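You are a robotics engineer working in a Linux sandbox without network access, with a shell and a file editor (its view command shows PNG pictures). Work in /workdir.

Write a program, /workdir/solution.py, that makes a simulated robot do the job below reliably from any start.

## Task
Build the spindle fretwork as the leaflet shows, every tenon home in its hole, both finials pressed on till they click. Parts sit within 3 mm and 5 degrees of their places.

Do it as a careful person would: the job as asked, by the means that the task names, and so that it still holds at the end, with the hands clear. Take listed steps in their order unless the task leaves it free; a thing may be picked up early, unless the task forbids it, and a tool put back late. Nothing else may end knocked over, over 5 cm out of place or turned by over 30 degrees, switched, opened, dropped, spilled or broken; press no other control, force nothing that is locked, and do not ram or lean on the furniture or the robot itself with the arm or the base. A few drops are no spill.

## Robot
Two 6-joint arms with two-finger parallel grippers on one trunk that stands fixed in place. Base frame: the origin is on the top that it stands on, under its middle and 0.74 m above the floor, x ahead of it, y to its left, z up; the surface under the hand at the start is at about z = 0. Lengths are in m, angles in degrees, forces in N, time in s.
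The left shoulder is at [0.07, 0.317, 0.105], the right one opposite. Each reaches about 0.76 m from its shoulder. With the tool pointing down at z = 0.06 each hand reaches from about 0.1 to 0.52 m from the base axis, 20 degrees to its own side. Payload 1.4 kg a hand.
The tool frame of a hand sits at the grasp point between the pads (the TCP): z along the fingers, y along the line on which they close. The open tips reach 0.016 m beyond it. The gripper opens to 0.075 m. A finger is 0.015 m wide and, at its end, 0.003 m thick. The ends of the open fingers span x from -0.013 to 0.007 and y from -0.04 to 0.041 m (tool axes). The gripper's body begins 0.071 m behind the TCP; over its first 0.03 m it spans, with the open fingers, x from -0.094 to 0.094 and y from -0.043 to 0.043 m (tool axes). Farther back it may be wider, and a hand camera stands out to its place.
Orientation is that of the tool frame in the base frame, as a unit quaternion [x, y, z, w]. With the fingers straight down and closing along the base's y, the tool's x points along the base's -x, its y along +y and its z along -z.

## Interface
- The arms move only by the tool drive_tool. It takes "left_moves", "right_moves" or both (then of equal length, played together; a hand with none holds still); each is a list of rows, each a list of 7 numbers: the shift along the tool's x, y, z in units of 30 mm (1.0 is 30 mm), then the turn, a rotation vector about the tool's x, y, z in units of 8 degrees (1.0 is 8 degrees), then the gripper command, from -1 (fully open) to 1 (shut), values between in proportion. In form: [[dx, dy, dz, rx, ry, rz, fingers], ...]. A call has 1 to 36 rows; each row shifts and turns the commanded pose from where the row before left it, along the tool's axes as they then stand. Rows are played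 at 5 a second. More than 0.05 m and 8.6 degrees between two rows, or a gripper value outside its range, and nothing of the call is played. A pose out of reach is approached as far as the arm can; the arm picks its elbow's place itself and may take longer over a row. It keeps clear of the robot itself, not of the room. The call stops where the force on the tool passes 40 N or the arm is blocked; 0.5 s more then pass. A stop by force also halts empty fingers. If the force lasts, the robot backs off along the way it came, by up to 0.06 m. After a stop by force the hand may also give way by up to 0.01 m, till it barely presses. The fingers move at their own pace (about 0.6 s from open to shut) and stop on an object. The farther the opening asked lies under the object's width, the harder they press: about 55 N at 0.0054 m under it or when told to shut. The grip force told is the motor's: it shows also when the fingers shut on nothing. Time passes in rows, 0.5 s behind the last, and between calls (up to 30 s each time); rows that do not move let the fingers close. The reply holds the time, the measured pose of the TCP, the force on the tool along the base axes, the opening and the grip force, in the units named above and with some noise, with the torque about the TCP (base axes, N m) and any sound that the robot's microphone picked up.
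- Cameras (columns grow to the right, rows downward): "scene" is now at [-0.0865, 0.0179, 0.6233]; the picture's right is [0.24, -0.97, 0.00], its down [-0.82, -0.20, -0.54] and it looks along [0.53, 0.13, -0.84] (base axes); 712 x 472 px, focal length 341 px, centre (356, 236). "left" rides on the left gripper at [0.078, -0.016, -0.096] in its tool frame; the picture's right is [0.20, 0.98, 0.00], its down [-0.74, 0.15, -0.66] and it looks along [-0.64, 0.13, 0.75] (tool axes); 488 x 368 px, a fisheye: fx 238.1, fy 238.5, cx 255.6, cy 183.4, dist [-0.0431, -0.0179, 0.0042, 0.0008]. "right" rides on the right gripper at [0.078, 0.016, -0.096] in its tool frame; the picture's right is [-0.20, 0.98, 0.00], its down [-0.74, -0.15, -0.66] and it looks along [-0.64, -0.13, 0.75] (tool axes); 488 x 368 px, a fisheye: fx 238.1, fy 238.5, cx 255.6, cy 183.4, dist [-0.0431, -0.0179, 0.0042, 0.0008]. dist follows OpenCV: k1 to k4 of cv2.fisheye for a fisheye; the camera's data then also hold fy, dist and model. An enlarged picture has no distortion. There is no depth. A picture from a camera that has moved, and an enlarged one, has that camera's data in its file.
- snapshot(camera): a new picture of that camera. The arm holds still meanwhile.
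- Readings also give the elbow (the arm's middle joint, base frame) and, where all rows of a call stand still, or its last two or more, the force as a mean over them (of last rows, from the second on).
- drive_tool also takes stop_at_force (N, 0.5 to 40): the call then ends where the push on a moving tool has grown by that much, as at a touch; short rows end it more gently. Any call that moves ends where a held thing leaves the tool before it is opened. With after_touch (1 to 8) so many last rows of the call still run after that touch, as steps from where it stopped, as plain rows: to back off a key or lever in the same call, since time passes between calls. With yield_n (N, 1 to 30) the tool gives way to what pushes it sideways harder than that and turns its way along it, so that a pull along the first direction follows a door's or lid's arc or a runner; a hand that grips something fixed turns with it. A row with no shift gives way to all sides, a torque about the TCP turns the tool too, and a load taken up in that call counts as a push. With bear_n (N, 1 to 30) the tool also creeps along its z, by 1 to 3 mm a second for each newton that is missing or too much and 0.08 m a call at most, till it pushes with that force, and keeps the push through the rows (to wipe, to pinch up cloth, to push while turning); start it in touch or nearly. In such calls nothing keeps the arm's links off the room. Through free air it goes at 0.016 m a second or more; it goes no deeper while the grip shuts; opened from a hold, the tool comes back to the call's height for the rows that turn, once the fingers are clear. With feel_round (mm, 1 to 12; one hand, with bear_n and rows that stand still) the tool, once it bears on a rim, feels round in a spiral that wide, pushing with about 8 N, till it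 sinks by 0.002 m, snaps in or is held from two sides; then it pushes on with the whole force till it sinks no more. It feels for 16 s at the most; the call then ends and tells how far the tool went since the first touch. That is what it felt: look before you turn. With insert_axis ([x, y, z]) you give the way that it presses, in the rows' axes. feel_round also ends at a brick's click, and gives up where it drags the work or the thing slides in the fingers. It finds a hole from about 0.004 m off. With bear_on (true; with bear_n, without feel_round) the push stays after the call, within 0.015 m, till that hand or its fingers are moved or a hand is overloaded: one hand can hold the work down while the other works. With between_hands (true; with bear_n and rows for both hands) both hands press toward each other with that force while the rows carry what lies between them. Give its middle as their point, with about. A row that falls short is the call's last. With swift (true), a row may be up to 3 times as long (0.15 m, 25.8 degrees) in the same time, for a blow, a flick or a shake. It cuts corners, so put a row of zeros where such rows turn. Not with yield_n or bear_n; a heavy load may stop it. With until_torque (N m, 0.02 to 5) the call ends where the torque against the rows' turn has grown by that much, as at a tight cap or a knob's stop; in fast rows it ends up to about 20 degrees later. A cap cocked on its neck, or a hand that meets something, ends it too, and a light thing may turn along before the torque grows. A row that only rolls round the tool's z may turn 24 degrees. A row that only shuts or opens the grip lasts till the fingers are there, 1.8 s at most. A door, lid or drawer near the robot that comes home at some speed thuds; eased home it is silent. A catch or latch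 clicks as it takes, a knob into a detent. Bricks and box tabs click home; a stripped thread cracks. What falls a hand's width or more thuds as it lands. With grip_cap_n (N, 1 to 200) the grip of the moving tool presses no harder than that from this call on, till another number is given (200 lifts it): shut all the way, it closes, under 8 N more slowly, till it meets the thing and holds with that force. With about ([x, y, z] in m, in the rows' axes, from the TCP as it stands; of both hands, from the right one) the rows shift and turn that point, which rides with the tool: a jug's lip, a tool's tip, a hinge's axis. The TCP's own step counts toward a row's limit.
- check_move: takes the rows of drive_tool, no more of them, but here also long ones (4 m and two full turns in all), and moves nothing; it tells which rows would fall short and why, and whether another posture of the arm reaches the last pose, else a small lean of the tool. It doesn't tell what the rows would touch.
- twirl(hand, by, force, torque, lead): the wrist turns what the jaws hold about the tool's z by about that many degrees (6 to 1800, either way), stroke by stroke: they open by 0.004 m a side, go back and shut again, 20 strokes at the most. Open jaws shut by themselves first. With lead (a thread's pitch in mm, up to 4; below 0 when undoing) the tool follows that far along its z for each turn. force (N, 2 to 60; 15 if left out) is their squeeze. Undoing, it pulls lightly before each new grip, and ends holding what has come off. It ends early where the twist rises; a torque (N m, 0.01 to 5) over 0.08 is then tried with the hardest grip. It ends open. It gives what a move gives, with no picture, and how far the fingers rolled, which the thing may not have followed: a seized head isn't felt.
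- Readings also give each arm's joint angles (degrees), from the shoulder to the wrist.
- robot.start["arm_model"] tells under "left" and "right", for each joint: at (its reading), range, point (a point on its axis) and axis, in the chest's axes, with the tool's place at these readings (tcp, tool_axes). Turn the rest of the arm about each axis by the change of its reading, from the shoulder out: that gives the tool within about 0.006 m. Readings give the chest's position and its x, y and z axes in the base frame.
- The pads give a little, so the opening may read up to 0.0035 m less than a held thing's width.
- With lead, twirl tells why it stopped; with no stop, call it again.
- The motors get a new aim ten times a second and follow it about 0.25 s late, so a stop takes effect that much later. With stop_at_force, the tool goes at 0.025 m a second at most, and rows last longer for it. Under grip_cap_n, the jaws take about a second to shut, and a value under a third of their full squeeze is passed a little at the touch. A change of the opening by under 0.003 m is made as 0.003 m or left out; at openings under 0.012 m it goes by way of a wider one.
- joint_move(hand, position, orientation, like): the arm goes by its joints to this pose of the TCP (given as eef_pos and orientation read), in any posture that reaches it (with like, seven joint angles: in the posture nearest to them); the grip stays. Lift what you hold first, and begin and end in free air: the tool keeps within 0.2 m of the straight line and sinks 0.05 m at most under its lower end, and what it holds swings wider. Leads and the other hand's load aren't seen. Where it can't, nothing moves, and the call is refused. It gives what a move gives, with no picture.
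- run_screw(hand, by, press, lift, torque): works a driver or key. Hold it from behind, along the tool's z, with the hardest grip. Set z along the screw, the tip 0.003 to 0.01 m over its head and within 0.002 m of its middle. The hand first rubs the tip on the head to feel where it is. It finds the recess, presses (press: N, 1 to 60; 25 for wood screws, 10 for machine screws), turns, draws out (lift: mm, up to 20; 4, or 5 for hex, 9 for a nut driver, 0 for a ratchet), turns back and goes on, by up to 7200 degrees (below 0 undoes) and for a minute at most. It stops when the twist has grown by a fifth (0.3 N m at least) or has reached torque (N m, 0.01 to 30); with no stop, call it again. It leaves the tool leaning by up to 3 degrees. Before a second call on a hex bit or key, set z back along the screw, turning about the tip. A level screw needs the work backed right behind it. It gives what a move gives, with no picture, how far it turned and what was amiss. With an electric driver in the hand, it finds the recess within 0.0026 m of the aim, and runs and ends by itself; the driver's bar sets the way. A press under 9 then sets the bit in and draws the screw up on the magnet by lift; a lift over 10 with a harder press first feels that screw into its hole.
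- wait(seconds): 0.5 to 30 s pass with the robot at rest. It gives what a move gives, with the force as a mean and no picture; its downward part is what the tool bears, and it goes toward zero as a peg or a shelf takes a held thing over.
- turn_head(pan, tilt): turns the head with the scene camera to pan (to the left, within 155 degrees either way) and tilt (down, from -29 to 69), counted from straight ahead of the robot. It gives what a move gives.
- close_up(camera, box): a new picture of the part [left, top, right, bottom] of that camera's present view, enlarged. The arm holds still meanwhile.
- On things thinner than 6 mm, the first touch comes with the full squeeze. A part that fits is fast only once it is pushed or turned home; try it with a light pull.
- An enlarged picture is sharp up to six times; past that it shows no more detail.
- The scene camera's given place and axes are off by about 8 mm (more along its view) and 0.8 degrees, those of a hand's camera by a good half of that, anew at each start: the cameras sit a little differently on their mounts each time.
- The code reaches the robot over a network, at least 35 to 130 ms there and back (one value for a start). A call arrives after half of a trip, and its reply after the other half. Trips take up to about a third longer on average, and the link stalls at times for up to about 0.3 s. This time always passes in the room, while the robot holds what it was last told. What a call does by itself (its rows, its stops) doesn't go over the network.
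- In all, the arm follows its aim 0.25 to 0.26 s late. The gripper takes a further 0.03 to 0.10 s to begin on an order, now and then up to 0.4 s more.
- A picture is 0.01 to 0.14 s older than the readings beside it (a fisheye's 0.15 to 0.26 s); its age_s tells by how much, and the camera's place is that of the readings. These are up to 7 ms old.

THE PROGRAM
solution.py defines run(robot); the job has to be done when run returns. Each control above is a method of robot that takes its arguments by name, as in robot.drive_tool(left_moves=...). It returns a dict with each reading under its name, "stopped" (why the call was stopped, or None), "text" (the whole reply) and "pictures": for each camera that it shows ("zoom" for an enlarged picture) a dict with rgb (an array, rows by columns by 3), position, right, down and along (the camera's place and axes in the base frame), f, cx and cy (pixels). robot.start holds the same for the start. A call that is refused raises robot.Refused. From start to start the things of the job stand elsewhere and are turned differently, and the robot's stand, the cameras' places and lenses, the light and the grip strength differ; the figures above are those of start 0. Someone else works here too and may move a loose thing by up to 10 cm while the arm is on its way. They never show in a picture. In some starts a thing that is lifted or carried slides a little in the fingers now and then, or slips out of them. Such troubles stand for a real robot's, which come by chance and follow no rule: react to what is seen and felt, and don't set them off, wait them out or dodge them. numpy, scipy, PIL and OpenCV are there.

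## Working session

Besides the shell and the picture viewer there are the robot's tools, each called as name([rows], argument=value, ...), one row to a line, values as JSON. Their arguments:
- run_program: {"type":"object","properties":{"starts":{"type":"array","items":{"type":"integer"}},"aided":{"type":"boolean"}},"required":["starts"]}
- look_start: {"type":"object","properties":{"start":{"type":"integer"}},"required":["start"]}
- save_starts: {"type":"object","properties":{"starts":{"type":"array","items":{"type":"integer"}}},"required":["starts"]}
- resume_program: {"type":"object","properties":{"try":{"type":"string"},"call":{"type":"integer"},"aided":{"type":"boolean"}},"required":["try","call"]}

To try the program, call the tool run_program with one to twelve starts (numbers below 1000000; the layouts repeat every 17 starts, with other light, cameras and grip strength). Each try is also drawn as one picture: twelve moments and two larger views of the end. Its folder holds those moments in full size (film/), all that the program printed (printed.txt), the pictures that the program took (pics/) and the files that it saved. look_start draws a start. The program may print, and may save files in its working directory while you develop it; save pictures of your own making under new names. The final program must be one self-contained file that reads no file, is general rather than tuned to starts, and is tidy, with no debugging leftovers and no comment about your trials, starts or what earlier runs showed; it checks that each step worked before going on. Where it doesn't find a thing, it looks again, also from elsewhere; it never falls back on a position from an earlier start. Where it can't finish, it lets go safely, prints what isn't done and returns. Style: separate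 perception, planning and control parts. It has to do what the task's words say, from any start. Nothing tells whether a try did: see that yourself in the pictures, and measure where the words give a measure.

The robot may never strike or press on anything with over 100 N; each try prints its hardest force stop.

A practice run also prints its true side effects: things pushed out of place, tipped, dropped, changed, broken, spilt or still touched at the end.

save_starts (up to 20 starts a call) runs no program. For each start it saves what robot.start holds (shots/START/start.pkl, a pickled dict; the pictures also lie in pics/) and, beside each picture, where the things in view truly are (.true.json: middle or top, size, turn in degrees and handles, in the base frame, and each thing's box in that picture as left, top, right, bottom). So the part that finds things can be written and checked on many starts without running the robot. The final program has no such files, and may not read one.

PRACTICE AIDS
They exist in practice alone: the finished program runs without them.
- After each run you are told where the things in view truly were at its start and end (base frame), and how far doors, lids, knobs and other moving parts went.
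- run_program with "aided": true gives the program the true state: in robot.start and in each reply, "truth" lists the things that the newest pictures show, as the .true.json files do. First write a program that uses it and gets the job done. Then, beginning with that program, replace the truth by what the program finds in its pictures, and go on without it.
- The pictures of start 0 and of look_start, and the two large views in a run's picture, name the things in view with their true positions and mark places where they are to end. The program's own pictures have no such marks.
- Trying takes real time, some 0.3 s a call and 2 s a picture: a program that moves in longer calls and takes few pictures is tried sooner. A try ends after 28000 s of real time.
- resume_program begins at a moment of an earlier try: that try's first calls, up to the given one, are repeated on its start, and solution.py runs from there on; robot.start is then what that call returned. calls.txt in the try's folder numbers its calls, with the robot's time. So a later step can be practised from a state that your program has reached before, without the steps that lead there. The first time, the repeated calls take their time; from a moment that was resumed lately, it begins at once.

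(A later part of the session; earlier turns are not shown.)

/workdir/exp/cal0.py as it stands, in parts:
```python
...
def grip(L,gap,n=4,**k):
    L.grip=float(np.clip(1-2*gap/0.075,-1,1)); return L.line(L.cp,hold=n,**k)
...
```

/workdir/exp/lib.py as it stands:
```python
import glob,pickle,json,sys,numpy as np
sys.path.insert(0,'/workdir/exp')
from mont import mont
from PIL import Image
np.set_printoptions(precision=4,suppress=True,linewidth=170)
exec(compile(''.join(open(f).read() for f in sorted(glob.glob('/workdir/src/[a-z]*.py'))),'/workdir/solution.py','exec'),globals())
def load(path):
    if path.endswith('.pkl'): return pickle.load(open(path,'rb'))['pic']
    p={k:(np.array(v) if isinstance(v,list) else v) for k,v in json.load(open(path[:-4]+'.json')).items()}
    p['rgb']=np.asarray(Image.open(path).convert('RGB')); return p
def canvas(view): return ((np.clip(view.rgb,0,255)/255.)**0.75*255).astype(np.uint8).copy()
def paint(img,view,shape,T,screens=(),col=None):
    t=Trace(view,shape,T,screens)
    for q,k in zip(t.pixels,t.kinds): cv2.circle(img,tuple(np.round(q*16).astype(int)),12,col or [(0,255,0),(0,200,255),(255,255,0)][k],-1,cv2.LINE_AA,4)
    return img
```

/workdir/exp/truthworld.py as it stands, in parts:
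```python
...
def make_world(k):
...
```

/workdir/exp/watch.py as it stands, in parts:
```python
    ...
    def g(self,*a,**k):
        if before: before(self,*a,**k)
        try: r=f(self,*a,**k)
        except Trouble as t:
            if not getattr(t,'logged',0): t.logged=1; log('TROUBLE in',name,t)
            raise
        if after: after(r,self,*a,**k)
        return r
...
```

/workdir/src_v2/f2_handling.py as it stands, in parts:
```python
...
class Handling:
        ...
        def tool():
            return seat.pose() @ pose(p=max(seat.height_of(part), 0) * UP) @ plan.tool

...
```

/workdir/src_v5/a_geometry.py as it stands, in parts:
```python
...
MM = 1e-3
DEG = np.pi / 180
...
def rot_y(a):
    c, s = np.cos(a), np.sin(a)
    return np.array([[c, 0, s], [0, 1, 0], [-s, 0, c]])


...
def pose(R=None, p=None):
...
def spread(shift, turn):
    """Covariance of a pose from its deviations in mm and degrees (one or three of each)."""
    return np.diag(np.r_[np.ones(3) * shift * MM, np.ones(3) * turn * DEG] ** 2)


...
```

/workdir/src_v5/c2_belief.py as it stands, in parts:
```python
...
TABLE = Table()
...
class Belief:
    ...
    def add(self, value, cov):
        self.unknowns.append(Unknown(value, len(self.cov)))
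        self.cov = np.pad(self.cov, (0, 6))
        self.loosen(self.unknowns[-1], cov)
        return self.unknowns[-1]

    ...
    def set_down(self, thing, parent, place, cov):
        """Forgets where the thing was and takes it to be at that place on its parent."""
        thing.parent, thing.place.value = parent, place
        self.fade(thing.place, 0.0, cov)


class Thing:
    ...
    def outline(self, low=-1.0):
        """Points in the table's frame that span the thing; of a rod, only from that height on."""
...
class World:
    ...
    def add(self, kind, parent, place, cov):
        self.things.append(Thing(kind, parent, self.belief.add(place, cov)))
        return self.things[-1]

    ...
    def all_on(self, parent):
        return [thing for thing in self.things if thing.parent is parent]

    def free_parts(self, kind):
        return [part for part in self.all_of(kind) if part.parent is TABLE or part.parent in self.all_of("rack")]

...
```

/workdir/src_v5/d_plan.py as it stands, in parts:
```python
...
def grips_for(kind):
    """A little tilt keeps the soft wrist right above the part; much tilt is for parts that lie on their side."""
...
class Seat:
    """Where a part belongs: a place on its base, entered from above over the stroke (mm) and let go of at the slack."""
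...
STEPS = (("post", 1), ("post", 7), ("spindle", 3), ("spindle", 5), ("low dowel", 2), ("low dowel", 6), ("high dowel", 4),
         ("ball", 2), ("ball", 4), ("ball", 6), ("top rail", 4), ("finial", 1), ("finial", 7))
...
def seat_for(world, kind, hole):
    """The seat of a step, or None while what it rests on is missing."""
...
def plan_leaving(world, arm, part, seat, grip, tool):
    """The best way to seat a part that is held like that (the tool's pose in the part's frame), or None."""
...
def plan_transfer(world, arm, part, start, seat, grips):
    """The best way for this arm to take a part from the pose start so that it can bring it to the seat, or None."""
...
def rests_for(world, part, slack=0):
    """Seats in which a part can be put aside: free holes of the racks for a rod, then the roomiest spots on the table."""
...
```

```bash
cd /workdir && sed -n '/pick.*top rail/,$p' runs/028_start42/log.txt | grep -v "   try\|   fit . [^t]" | cut -c1-220 | head -60; grep "^#.* cal " runs/028_start42/log.txt
```

```text
#549 pick right top rail tilt32 w40 merit -3.6 at [442.4 118.9   9. ]
#553    fit r top rail q0.71 n218 s6 d3.8/0.4 
#553    fit r top rail+ q0.71 n217 s4 d3.8/0.4 
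#555    fit r top rail q0.65 n208 s0 d0.3/0.1 
#555    fit r top rail+ q0.65 n208 s0 d0.3/0.1 
#559    fit r top rail q0.62 n143 s0 d0.3/0.3 
#559    fit r top rail+ q0.62 n143 s0 d0.4/0.3 
#559 picked gap 39.7 off [-0.2 -0.   0.2] axis 0.1
#559 == advance top rail 4 t=943
#559 put right top rail tilt32 w40 merit -1.0 at [441.6 118.4  17.6] -> [303.9  96.6 154. ]
#561    fit r top rail q0.82 n142 s0 d0.2/0.0 
#562    fit s top rail q0.93 n247 s2 d1.2/0.5 
#562   over seat [-152.7   -0.5   39.   147.3   -1.2   34.9] lean 0.8 doubt 0.4
#567    fit r top rail q0.80 n142 s0 d0.0/0.0 
#567    fit r top rail+ q0.80 n142 s0 d0.0/0.1 
#568    fit s top rail q0.94 n244 s1 d0.8/0.1 
#568   over seat [-149.2   -0.1   33.   150.8    0.1   33. ] lean 0.0 doubt 0.4
#574   push end 26.0 firm inf most 7 -> 22.9 | 32.0:-0N(-0,0;0) 30.3:-0N(-0,-0;0) 28.9:-0N(0,-0;0) 24.9:-0N(-0,0;0) 22.9:-0N(-0,0;0)
#623   push end 0.0 firm 4 most 22 -> 13.1 | 22.1:-1N(1,-0;0) 20.1:-0N(0,-0;0) 18.9:-0N(-0,-1;0) 17.6:-0N(-0,0;0) 15.6:-1N(1,-0;0) 13.7:0N(-0,1;0) 13.4:-1N(-0,1;0) 13.6:-0N(-1,1;0) 13.2:-3N(-0,1;0) 13.6:1N(1,1;0) 13.3:2N
#624    fit r top rail q0.86 n144 s5 d2.2/4.3 
#625    fit s top rail q0.95 n243 s1 d0.6/0.2 
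#625   over seat [-156.8    1.6    1.8  142.9    1.3   15.7] lean 2.7 doubt 0.4
#627    fit r top rail q0.87 n144 s0 d0.1/0.0 
#627 TROUBLE in advance there is no place to put the top rail
#627 == get_ready
#632 search {}
#632 == review
#633   judge scene post True h [-0.2] tip [ 0.2 -0.5] home True  TRUE [264. -46.  95.] tilt 0
#633   judge scene post True h [-0.1] tip [ 0.4 -0.3] home True  TRUE [354. 240.  95.] tilt 0
#633   judge scene spindle True h [0.1] tip [ 0.1 -0.9] home True  TRUE [294.  49.  86.] tilt 0
#633   judge scene spindle True h [-0.] tip [ 0.2 -1. ] home True  TRUE [324. 145.  86.] tilt 0
#633   judge scene low dowel True h [0.] tip [ 0.1 -0.6] home True  TRUE [279.   1.  86.] tilt 0
#633   judge scene low dowel True h [0.2] tip [-4.6 -2.4] home False  TRUE [340. 190.  86.] tilt 2
#633   judge scene high dowel True h [0.] tip [ 0.1 -0.6] home True  TRUE [309.  97.  86.] tilt 0
#633   judge scene ball True h [0.5] tip  home True  TRUE [279.   2.  67.] tilt 0
#633   judge scene ball True h [0.6] tip  home True  TRUE [309.  97. 109.] tilt 2
#633   judge scene ball True h [0.3] tip  home True  TRUE [340. 191.  67.] tilt 2
#633 open [('low dowel', 6), ('top rail', 4), ('finial', 1)]
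#633 search {}
#633 RESULT bott 5, post 6, low  6, spin 5, high 5, spin 5, low  5, post 5, ball 5, ball 5, ball 6, top  5, fini 6, fini 5, rack 5
#633 == advance low dowel 6 t=1051
#633 TROUBLE in advance there is no place to put the top rail
#633 == get_ready
#638 search {}
#638 == review
#639   judge scene post True h [-0.2] tip [ 0.2 -0.4] home True  TRUE [264. -46.  95.] tilt 0
#639   judge scene post True h [-0.1] tip [ 0.4 -0.4] home True  TRUE [354. 240.  95.] tilt 0
#639   judge scene spindle True h [0.1] tip [ 0.1 -0.9] home True  TRUE [294.  49.  86.] tilt 0
#639   judge scene spindle True h [-0.1] tip [ 0.3 -1.1] home True  TRUE [324. 145.  86.] tilt 0
#639   judge scene low dowel True h [0.] tip [ 0.  -0.6] home True  TRUE [279.   1.  86.] tilt 0
#639   judge scene low dowel True h [0.2] tip [-4.7 -2.4] home False  TRUE [340. 190.  86.] tilt 2
#639   judge scene high dowel True h [0.] tip [ 0.1 -0.7] home True  TRUE [309.  97.  86.] tilt 0
#639   judge scene ball True h [0.7] tip  home True  TRUE [279.   2.  67.] tilt 0
#639   judge scene ball True h [0.4] tip  home True  TRUE [309.  97. 109.] tilt 2
#639   judge scene ball True h [0.3] tip  home True  TRUE [340. 191.  67.] tilt 2
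#639 open [('low dowel', 6), ('top rail', 4), ('finial', 1)]
#639 search {}
#639 RESULT bott 5, post 6, low  6, spin 5, high 5, spin 5, low  5, post 5, ball 5, ball 5, ball 6, top  5, fini 6, fini 5, rack 5
#639 == advance low dowel 6 t=1051
#639 TROUBLE in advance there is no place to put the top rail
#32 cal left off [ 0.2  0.3 -0.8 -0.   0.7  1.1] [0.4 0.3 0.8 0.6 0.2 0.3] mount [-5.   4.6  0.5  0.2  0.1  0.2] [0.4 0.6 0.5]
#286 cal right off [ 0.2  0.8 -0.   1.9 -0.3  0.6] [0.4 0.3 0.8 0.6 0.2 0.3] mount [-2.1  0.6  2.3  0.2 -0.1 -0.1] [0.5 0.6 0.6]
```

```bash
cd /workdir && grep "^#623 .*push" runs/028_start42/log.txt | cut -c1-1400; echo; grep "^#724 .*push" runs/028_start44/log.txt | cut -c1-1400; cat > exp/t8.py <<'E'
from truthworld import *
np.set_printoptions(precision=1,suppress=True,linewidth=200)
def tilt_of(g): return round((180-np.degrees(np.arctan2(g.tool[0,2],g.tool[2,2]))+180)%360-180)
for k in map(int,sys.argv[1:]):
    w,start=make_world(k)
    for t in w.all_on(TABLE): w.ground+=list(t.outline()[:,:2])
    for kind,hole in STEPS[:10]:
        seat=seat_for(w,kind,hole); parts=w.free_parts(kind)
        if parts: w.belief.set_down(parts[0],seat.base,seat.place,spread(1,1))
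        else: w.add(kind,seat.base,seat.place,spread(1,1))
    seat=seat_for(w,'top rail',4); part=w.free_parts('top rail')[0]; T0=part.pose()
    for a in w.arms.values():
        p=plan_transfer(w,a,part,T0,seat,grips_for('top rail'))
        if not p: continue
        out=[]
        for sw in (-8,-4.3,0,4.3,8):
            c=p.grip.contact; tool=p.tool@pose(p=c)@pose(rot_y(sw*DEG))@pose(p=-c)
            f=lambda s:(lambda q:'%.0f'%q.merit if q else '-')(plan_leaving(w,a,part,s,p.grip,tool))
            R=[[r for r in rests_for(w,part,sl)] for sl in (0,6)]
            out.append('%s: seat %s origin %s rests %s'%(sw,f(seat),[f(Seat('top rail',TABLE,T0,12+sl,sl)) for sl in (0,3,6)],['%d/%d'%(sum(f(r)!='-' for r in rr),len(rr)) for rr in R]))
        print(k,a.side,'tilt',tilt_of(p.grip),'@%.0f'%(p.grip.tool[0,3]/MM),'%.1f'%p.merit); print('   '+'\n   '.join(out))
E
cd exp; OMP_NUM_THREADS=1 python3 t8.py 8 3
```

```text
#623   push end 0.0 firm 4 most 22 -> 13.1 | 22.1:-1N(1,-0;0) 20.1:-0N(0,-0;0) 18.9:-0N(-0,-1;0) 17.6:-0N(-0,0;0) 15.6:-1N(1,-0;0) 13.7:0N(-0,1;0) 13.4:-1N(-0,1;0) 13.6:-0N(-1,1;0) 13.2:-3N(-0,1;0) 13.6:1N(1,1;0) 13.3:2N(-1,1;0) 12.9:-2N(1,1;0) 12.7:2N(2,1;0) 13.1:2N(1,1;0) 13.1:-0N(1,1;1) 12.8:2N(1,-0;0) 12.6:1N(-0,-0;0) 12.0:0N(-0,1;0) 11.4:3N(1,1;0) 11.4:3N(1,1;0) 10.6:2N(0,1;0) 10.0:3N(0,0;0) 8.8:0N(0,1;0) 6.6:4N(-0,0;0) 6.1:9N(0,-1;0) 5.4:12N(-1,-2;0) 6.6:10N(-1,-3;1) 6.8:13N(-3,-6;1) 7.7:15N(-3,-6;2) 6.9:18N(-5,-9;2) 8.2:16N(-4,-9;3) 9.0:17N(-6,-8;3) 8.6:18N(-5,-10;3) 8.8:18N(-5,-10;3) 8.4:18N(-5,-10;3) 8.5:15N(-5,-9;3) 8.4:16N(-5,-9;3) 8.4:16N(-5,-9;3) 9.6:17N(-6,-9;3) 8.8:18N(-5,-10;3) 9.0:14N(-5,-10;3) 9.0:17N(-6,-9;3) 9.2:15N(-5,-10;3) 9.2:15N(-5,-10;3) 9.2:15N(-5,-10;3) 9.2:15N(-5,-10;3) 9.3:17N(-6,-10;3) 10.6:-2N(-4,-7;2)

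#724   push end 0.0 firm 4 most 22 -> 10.2 | 23.3:-0N(2,1;0) 21.2:-0N(-1,-0;0) 18.4:-1N(-0,-0;0) 13.8:-3N(1,-1;0) 11.6:1N(1,-3;1) 11.6:1N(1,-1;1) 10.7:1N(-1,-1;0) 9.5:0N(-0,-0;0) 8.2:1N(-0,0;0) 7.9:7N(-1,0;0) 8.5:9N(-0,2;1) 8.8:9N(-0,3;1) 8.5:12N(-1,3;1) 9.4:9N(-2,3;1) 9.5:12N(-3,4;1) 10.5:8N(-3,6;2) 11.0:8N(-3,6;2) 11.1:10N(-3,7;2) 12.1:5N(-3,7;2) 12.9:4N(-4,7;2) 12.9:3N(-4,6;2) 12.6:0N(-3,7;2) 11.9:-1N(-1,3;1) 11.6:-1N(-0,1;0) 10.2:1N(0,1;0) 8.4:-1N(-0,-1;0) 10.2:8N(-1,-3;1) 9.2:-0N(-2,-2;1) 9.0:3N(-0,-1;0) 7.7:0N(-0,-0;0) 7.5:7N(-0,-0;0) 7.9:10N(-0,2;0) 8.6:8N(-1,2;1) 8.7:12N(-1,3;1) 9.2:12N(-2,5;1) 10.2:10N(-2,5;2) 10.2:12N(-2,5;2) 10.5:11N(-3,6;2) 11.6:7N(-3,7;2) 12.0:6N(-3,7;2) 13.5:4N(-3,7;2) 13.2:0N(-3,8;2) 12.7:-2N(-3,6;2) 12.7:1N(-2,2;1) 11.5:-1N(-1,2;0) 9.0:-1N(1,1;0) 8.7:6N(-0,-1;0) 8.7:6N(0,-1;0) 8.0:3N(-1,-1;1) 7.9:10N(-0,1;0) 9.2:-3N(-2,0;0)
8 left tilt 32 @45 -5.3
   -8: seat -3 origin ['-3', '-3', '-3'] rests ['2/2', '2/2']
   -4.3: seat -2 origin ['-2', '-1', '-1'] rests ['2/2', '2/2']
   0: seat -2 origin ['-1', '-1', '-1'] rests ['2/2', '2/2']
   4.3: seat -2 origin ['-1', '-1', '-1'] rests ['2/2', '2/2']
   8: seat - origin ['-1', '-1', '-1'] rests ['2/2', '2/2']
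8 right tilt 32 @-30 -3.7
   -8: seat -2 origin ['-2', '-2', '-2'] rests ['2/2', '2/2']
   -4.3: seat -1 origin ['-1', '-1', '-1'] rests ['2/2', '2/2']
   0: seat -1 origin ['-2', '-1', '-2'] rests ['2/2', '2/2']
   4.3: seat -1 origin ['-', '-', '-'] rests ['0/2', '0/2']
   8: seat -1 origin ['-', '-', '-'] rests ['0/2', '0/2']
3 left tilt 32 @120 -7.2
   -8: seat -3 origin ['-3', '-3', '-3'] rests ['12/12', '12/12']
   -4.3: seat -2 origin ['-2', '-2', '-2'] rests ['12/12', '12/12']
   0: seat -2 origin ['-2', '-1', '-1'] rests ['12/12', '12/12']
   4.3: seat -2 origin ['-1', '-1', '-1'] rests ['12/12', '12/12']
   8: seat -2 origin ['-1', '-1', '-1'] rests ['12/12', '12/12']
3 right tilt 32 @-130 -5.8
   -8: seat -1 origin ['-', '-', '-3'] rests ['4/12', '12/12']
   -4.3: seat -1 origin ['-2', '-1', '-1'] rests ['12/12', '12/12']
   0: seat -1 origin ['-1', '-1', '-1'] rests ['12/12', '12/12']
   4.3: seat - origin ['-1', '-1', '-1'] rests ['10/12', '10/12']
   8: seat - origin ['-1', '-1', '-1'] rests ['10/12', '8/12']
```

```bash
cd /workdir && cat src/c1_align.py; cat exp/raw.py; ls runs/028_start38/film runs/028_start38/pics | head -30
```

```text
# ======================================================================================
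# Perception: laying a shape over a picture
# ======================================================================================

def woodness(rgb):
    """How much redder than grey each colour is: near 0 on the table, 0.3 to 0.6 on wood."""
    return (2 * rgb[..., 0] - rgb[..., 1] - rgb[..., 2]) / (rgb.sum(-1) + 12)


def is_wood(redness):
    return np.clip((redness - 0.08) / 0.12, 0, 1)


class View:
    """A distortion-free picture. Points handed to it are in its camera's frame."""

    def __init__(self, picture, balance):
        self.focal, self.centre = picture["f"], np.array([picture["cx"], picture["cy"]])
        self.size = np.array(picture["rgb"].shape[1::-1])
        self.rgb = cv2.GaussianBlur(picture["rgb"].astype(np.float32), (0, 0), 0.9) * np.float32(balance)
        red, green, blue = cv2.split(self.rgb)
        self.colour = cv2.merge([(red + green + blue) / 3, 1.2 * (red - blue), 1.2 * (red - green)])
        self.traits = cv2.merge([np.log(self.colour[..., 0] + 10), woodness(self.rgb)])

    def project(self, points):
        return points[..., :2] / np.maximum(points[..., 2:], 5 * MM) * self.focal + self.centre

    def holds(self, pixels, border=3):
        return ((pixels > border) & (pixels < self.size - 1 - border)).all(-1)

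    @staticmethod
    def read(image, pixels):
        return cv2.remap(image, pixels.astype(np.float32), None, cv2.INTER_LINEAR, borderMode=cv2.BORDER_REPLICATE)

    def edge_likeness(self, pixels, normals, kinds, across, scale):
        """From 0 to 1: how well the colours on both sides of each pixel suit an edge of that kind; scale: pixels to a metre."""
        steps = (-across, across, -max(2.5 * across, 2.5 * MM * scale))
        inner, outer, deep = (self.read(self.traits, pixels + step * normals) for step in steps)
        darker, redder = inner[..., 0] - outer[..., 0], inner[..., 1] - outer[..., 1]
        contrast = np.tanh(np.hypot(darker / 0.25, redder / 0.15))
        parting = np.clip(redder / 0.15, 0, 1)
        likeness = np.where(kinds == OUTLINE, contrast * (0.6 + 0.4 * parting), 0.6 * contrast * (1 - 0.7 * parting))
        likeness = np.where(kinds == RIM, np.tanh(np.maximum(darker, 0) / 0.35), likeness)
        # Colour washes out in the sheen along the edge of a dark part and is lost in deep shadow.
        wood, black = is_wood(inner[..., 1]), np.clip((np.log(40) - inner[..., 0]) / 0.5, 0, 1)
        may_be_wood = np.maximum(wood, 0.75 * np.maximum(is_wood(deep[..., 1]), black))
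        return np.where(kinds == GREY, contrast * (1 - wood) * np.where(darker < 0, 1, 0.6), likeness * may_be_wood)


def camera_pose(picture):
    u, _, v = np.linalg.svd(np.c_[picture["right"], picture["down"], picture["along"]])
    return pose(u @ v, picture["position"])


class Trace:
    """The edges that a shape at pose T should show in a view; screens are (shape, pose) that may hide it."""

    def __init__(self, view, shape, T, screens=(), pitch=5.0):
        self.view, self.T = view, T
        eye = inverse(T)[:3, 3]
        self.scale = view.focal / max(np.linalg.norm(eye - shape.middle), 0.06)
        points, tangents, outward, kinds = shape.contour(eye, max(pitch / self.scale, shape.reach / 120))
        seen = carry(T, points)
        keep = (seen[:, 2] > 0.02) & view.holds(view.project(seen))
        self.share = keep.mean() if len(keep) else 0.0
        for screen, place in screens:
            back = inverse(place)
            keep[keep] = ~screen.hides(back[:3, 3], carry(back, seen[keep]), 1.2 * MM)
        self.open_share = keep.mean() if len(keep) else 0.0
        self.points, self.kinds, seen = points[keep], kinds[keep], seen[keep]
        self.pixels = view.project(seen)
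        along = unit(view.project(seen + 1e-4 * tangents[keep] @ T[:3, :3].T) - self.pixels)
        out = view.project(seen + 1e-4 * outward[keep] @ T[:3, :3].T) - self.pixels
        self.normals = along[:, ::-1] * [1, -1]
        self.normals *= np.where((self.normals * out).sum(1) < 0, -1, 1)[:, None]
        pull = np.c_[self.normals, -(self.normals * seen[:, :2]).sum(1) / seen[:, 2]] * view.focal / seen[:, 2:] @ T[:3, :3]
        self.slopes = np.c_[pull, np.cross(self.points, pull)]

    def __len__(self):
        return len(self.points)

    def likeness(self, poses, across, most=140):
        """Mean edge likeness of these edge points for each of many poses."""
        pick = slice(None, None, 1 + len(self) // most)
        scores = []
        for part in np.array_split(poses, 1 + len(poses) // 4000):
            pixels = self.view.project(self.points[pick] @ part[:, :3, :3].transpose(0, 2, 1) + part[:, None, :3, 3])
            score = self.view.edge_likeness(pixels, self.normals[pick], self.kinds[pick], across, self.scale)
            scores.append(np.where(self.view.holds(pixels, 0), score, 0.2).mean(1))
        return np.concatenate(scores)

    def find_edges(self, leeway):
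        """For each edge point, the offset (pixels, outward) of the best edge near it and a weight."""
        view, rows = self.view, np.arange(len(self))
        t = np.arange(-int(2.5 * leeway) - 3, int(2.5 * leeway) + 4)
        normals = self.normals[:, None]
        line, side = self.pixels[:, None] + normals * t[:, None], normals[..., ::-1] * [1.5, -1.5]
        colours = sum(view.read(view.colour, line + k * side) for k in (-1, 0, 1))
        steep = np.linalg.norm(colours[:, 2:] - colours[:, :-2], axis=2)
        peaks = (steep[:, 1:-1] >= steep[:, 2:]) & (steep[:, 1:-1] > steep[:, :-2])
        sharp = np.tanh(steep[:, 1:-1] / (colours[:, 2:-2, 0] + 40) / 0.1)
        merit = peaks * sharp * view.edge_likeness(line[:, 2:-2], normals, self.kinds[:, None], 2.5 + view.focal / 2500, self.scale)
        best = (merit * np.exp(-0.5 * (t[2:-2] / leeway) ** 2)).argmax(1)
        a, b, c = (steep[rows, best + k] for k in range(3))
        return t[best + 2] + np.clip(0.5 * (a - c) / np.minimum(a - 2 * b + c, -1e-6), -1, 1), np.tanh(merit[rows, best] / 0.3)


class Fit:
    """A shape's pose T in a view, with what the edges alone say about its change from the anchor pose."""

    def __init__(self, T, anchor=None, information=None, pull=None, quality=0.0, edges=0, surprise=0.0, open_share=0.0):
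        self.T, self.anchor, self.information, self.pull = T, anchor, information, pull
        self.quality, self.edges, self.surprise, self.open_share = quality, edges, surprise, open_share

    @property
    def merit(self):
        return self.quality - 0.004 * self.surprise

    @property
    def in_sight(self):
        return self.edges >= 25

    @property
    def good(self):
        return self.in_sight and self.quality > 0.55 and self.surprise < 25

    @property
    def fair(self):
        return self.in_sight and self.quality > 0.42 and self.surprise < 12


def many_poses(T, changes):
    poses = np.tile(np.eye(4), (len(changes), 1, 1))
    poses[:, :3, :3], poses[:, :3, 3] = Rotation.from_rotvec(changes[:, 3:]).as_matrix(), changes[:, :3]
    return T @ poses


def search(trace, cov):
    """Likely poses around the traced one, by a random search that narrows; also the leeway left (pixels)."""
    values, vectors = np.linalg.eigh(cov)
    root = vectors * np.sqrt(np.maximum(values, 0))
    effect, mix = np.linalg.eigh(root.T @ trace.slopes.T @ trace.slopes @ root / len(trace))
    effect, modes = np.sqrt(np.maximum(effect, 1e-9)), root @ mix
    level = effect.max()
    if level < 2.5:
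        return [trace.T], max(2.0, 1.5 * level)
    rng = np.random.default_rng(0)
    kept, draws = np.zeros((1, 6)), int(np.clip(12 * np.prod(np.maximum(effect / 6, 1)), 400, 4000))
    while level > 1.5:
        noise = rng.normal(size=(draws, 6)) * np.minimum(1.3 * level / effect, 1.3) * (effect > 0.7)
        trial = np.r_[kept, kept[np.arange(draws) % len(kept)] + noise]
        across = float(np.clip(level / 2, 2, max(2, 3.5 * MM * trace.scale)))
        score = trace.likeness(many_poses(trace.T, trial @ modes.T), across) - 0.003 * (trial ** 2).sum(1)
        kept, level = [], level * 0.55
        for candidate in trial[np.argsort(-score)[:150]]:
            if len(kept) < 8 and all(np.linalg.norm((candidate - other) * effect) > 0.7 * level + 2 for other in kept):
                kept.append(candidate)
        kept, draws = np.array(kept), 500
    return list(many_poses(trace.T, kept[:3] @ modes.T)), 4.0


def refine(view, shape, expected, cov, T, screens, leeway):
    """Pulls the pose T onto the nearest edges, held by the expected pose and its covariance."""
    stiffness = np.zeros((7, 7))
    stiffness[:6, :6], stiffness[6, 6] = np.linalg.inv(cov + spread(0.01, 0.001)), 1 / 0.3 ** 2
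    for leeway in (leeway, leeway, 0.7 * leeway + 0.5, 2.2, 1.8, 1.5):
        trace = Trace(view, shape, T, screens)
        if len(trace) < 12:
            return Fit(T)
        offsets, merit = trace.find_edges(leeway)
        slopes = np.c_[trace.slopes, np.isin(trace.kinds, (OUTLINE, GREY))]
        gone, step = np.r_[pose_log(inverse(expected) @ T), 0], np.zeros(7)
        noise = np.hypot(0.3, 0.06 * MM * trace.scale) * np.sqrt(max(1, len(trace) / 80))
        for _ in range(5):
            weights = merit / (1 + ((offsets - slopes @ step) / (0.45 * leeway)) ** 2) ** 1.5 / noise ** 2
            information = (slopes.T * weights) @ slopes
            step = np.linalg.solve(information + stiffness, (slopes.T * weights) @ offsets - stiffness @ gone)
        T = T @ pose_exp(step[:6])
    pull = (slopes.T * weights) @ offsets
    bias = information[:6, 6] / (information[6, 6] + stiffness[6, 6])
    telling = np.where((trace.kinds == CREASE) | (trace.kinds == RIM) & isinstance(shape, Turned), 0.2, 1.0)
    close = np.abs(offsets - slopes @ step) < 0.9 + 0.1 * MM * trace.scale
    total = (gone + step)[:6]
    return Fit(T, trace.T, information[:6, :6] - np.outer(bias, information[6, :6]), pull[:6] - bias * pull[6],
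               np.average(close * merit, weights=telling), len(trace), total @ stiffness[:6, :6] @ total, trace.open_share)


def align(view, shape, expected, cov, screens=()):
    """The best fit of a shape that is expected at some pose, give or take the covariance."""
    target = carry(expected, shape.middle)

    def in_the_way(screen, T):
        middle = carry(T, screen.middle)
        along = np.clip(middle @ target / (target @ target), 0, 1)
        return np.linalg.norm(middle - along * target) < screen.reach + shape.reach + 0.02

    screens = [screen for screen in screens if in_the_way(*screen)]
    trace = Trace(view, shape, expected, screens)
    if len(trace) < 12:
        return Fit(expected)
    roam = cov.copy()
    if isinstance(shape, Turned):
        roam[5], roam[:, 5] = 0, 0
    starts, leeway = search(trace, roam)
    return max((refine(view, shape, expected, cov, T, screens, leeway) for T in starts), key=lambda fit: fit.merit)
import glob,os
def raw(d,n):
    ov=sorted(int(os.path.basename(f)[2:6]) for f in glob.glob(d+'/ov*.jpg')); z=sorted(glob.glob(d+'/pics/*_zoom.png'),key=lambda f:int(os.path.basename(f).split('_')[0]))
    return z[ov.index(n)]
runs/028_start38/film:
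00_0s.png
01_48s.png
02_95s.png
03_159s.png
04_247s.png
05_343s.png
06_532s.png
07_693s.png
08_860s.png
09_1058s.png
10_1242s.png
11_1533s.png

runs/028_start38/pics:
000_left.json
000_left.png
000_right.json
000_right.png
000_scene.json
000_scene.png
008_zoom.json
008_zoom.png
009_zoom.json
009_zoom.png
010_zoom.json
010_zoom.png
011_zoom.json
011_zoom.png
012_zoom.json
```

```bash
cd /workdir && ls runs/028_start38/ov06[6-9]* runs/028_start38/ov070*; python3 exp/mont.py runs/028_start38 2 1 659 664 666 668 2>&1 | tail -2; cat exp/mont.py
```

```text
runs/028_start38/ov0661.jpg
runs/028_start38/ov0662.jpg
runs/028_start38/ov0663.jpg
runs/028_start38/ov0664.jpg
runs/028_start38/ov0665.jpg
runs/028_start38/ov0666.jpg
runs/028_start38/ov0667.jpg
runs/028_start38/ov0669.jpg
runs/028_start38/ov0670.jpg
runs/028_start38/ov0671.jpg
runs/028_start38/ov0672.jpg
runs/028_start38/ov0673.jpg
runs/028_start38/ov0675.jpg
runs/028_start38/ov0676.jpg
runs/028_start38/ov0677.jpg
runs/028_start38/ov0678.jpg
runs/028_start38/ov0679.jpg
runs/028_start38/ov0681.jpg
runs/028_start38/ov0682.jpg
runs/028_start38/ov0683.jpg
runs/028_start38/ov0684.jpg
runs/028_start38/ov0686.jpg
runs/028_start38/ov0688.jpg
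runs/028_start38/ov0689.jpg
runs/028_start38/ov0690.jpg
runs/028_start38/ov0694.jpg
runs/028_start38/ov0695.jpg
runs/028_start38/ov0696.jpg
runs/028_start38/ov0698.jpg
runs/028_start38/ov0699.jpg
runs/028_start38/ov0700.jpg
runs/028_start38/ov0701.jpg
runs/028_start38/ov0702.jpg
runs/028_start38/ov0703.jpg
runs/028_start38/ov0707.jpg
runs/028_start38/ov0709.jpg
    fp = builtins.open(filename, "rb")
FileNotFoundError: [Errno 2] No such file or directory: 'runs/028_start38/ov0659.jpg'
import sys,os
from PIL import Image
import numpy as np
def mont(files,out,cols=2,gain=1.0,size=None):
    ims=[Image.open(f).convert('RGB') if isinstance(f,str) else Image.fromarray(f) for f in files]
    if size: ims=[i.resize((size,int(size*i.height/i.width))) for i in ims]
    w=max(i.width for i in ims); h=max(i.height for i in ims); rows=(len(ims)+cols-1)//cols
    W=Image.new('RGB',(w*cols,h*rows))
    for j,im in enumerate(ims): W.paste(im,((j%cols)*w,(j//cols)*h))
    a=np.asarray(W)/255.
    Image.fromarray((a**(1/gain)*255).astype(np.uint8)).save(out)
def name(d,n):
    if n.isdigit(): return '%s/ov%04d.jpg'%(d,int(n))
    return f'{d}/{n}.png' if os.path.exists(f'{d}/{n}.png') else f'{d}/{n}.jpg'
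if __name__=='__main__':
    d=sys.argv[1]; mont([name(d,n) for n in sys.argv[4:]],'/workdir/pics/m.png',int(sys.argv[2]),float(sys.argv[3]))
```

```bash
cd /workdir && python3 exp/mont.py runs/028_start38 2 1 664 665 669 675
```

```text
(no output)
```

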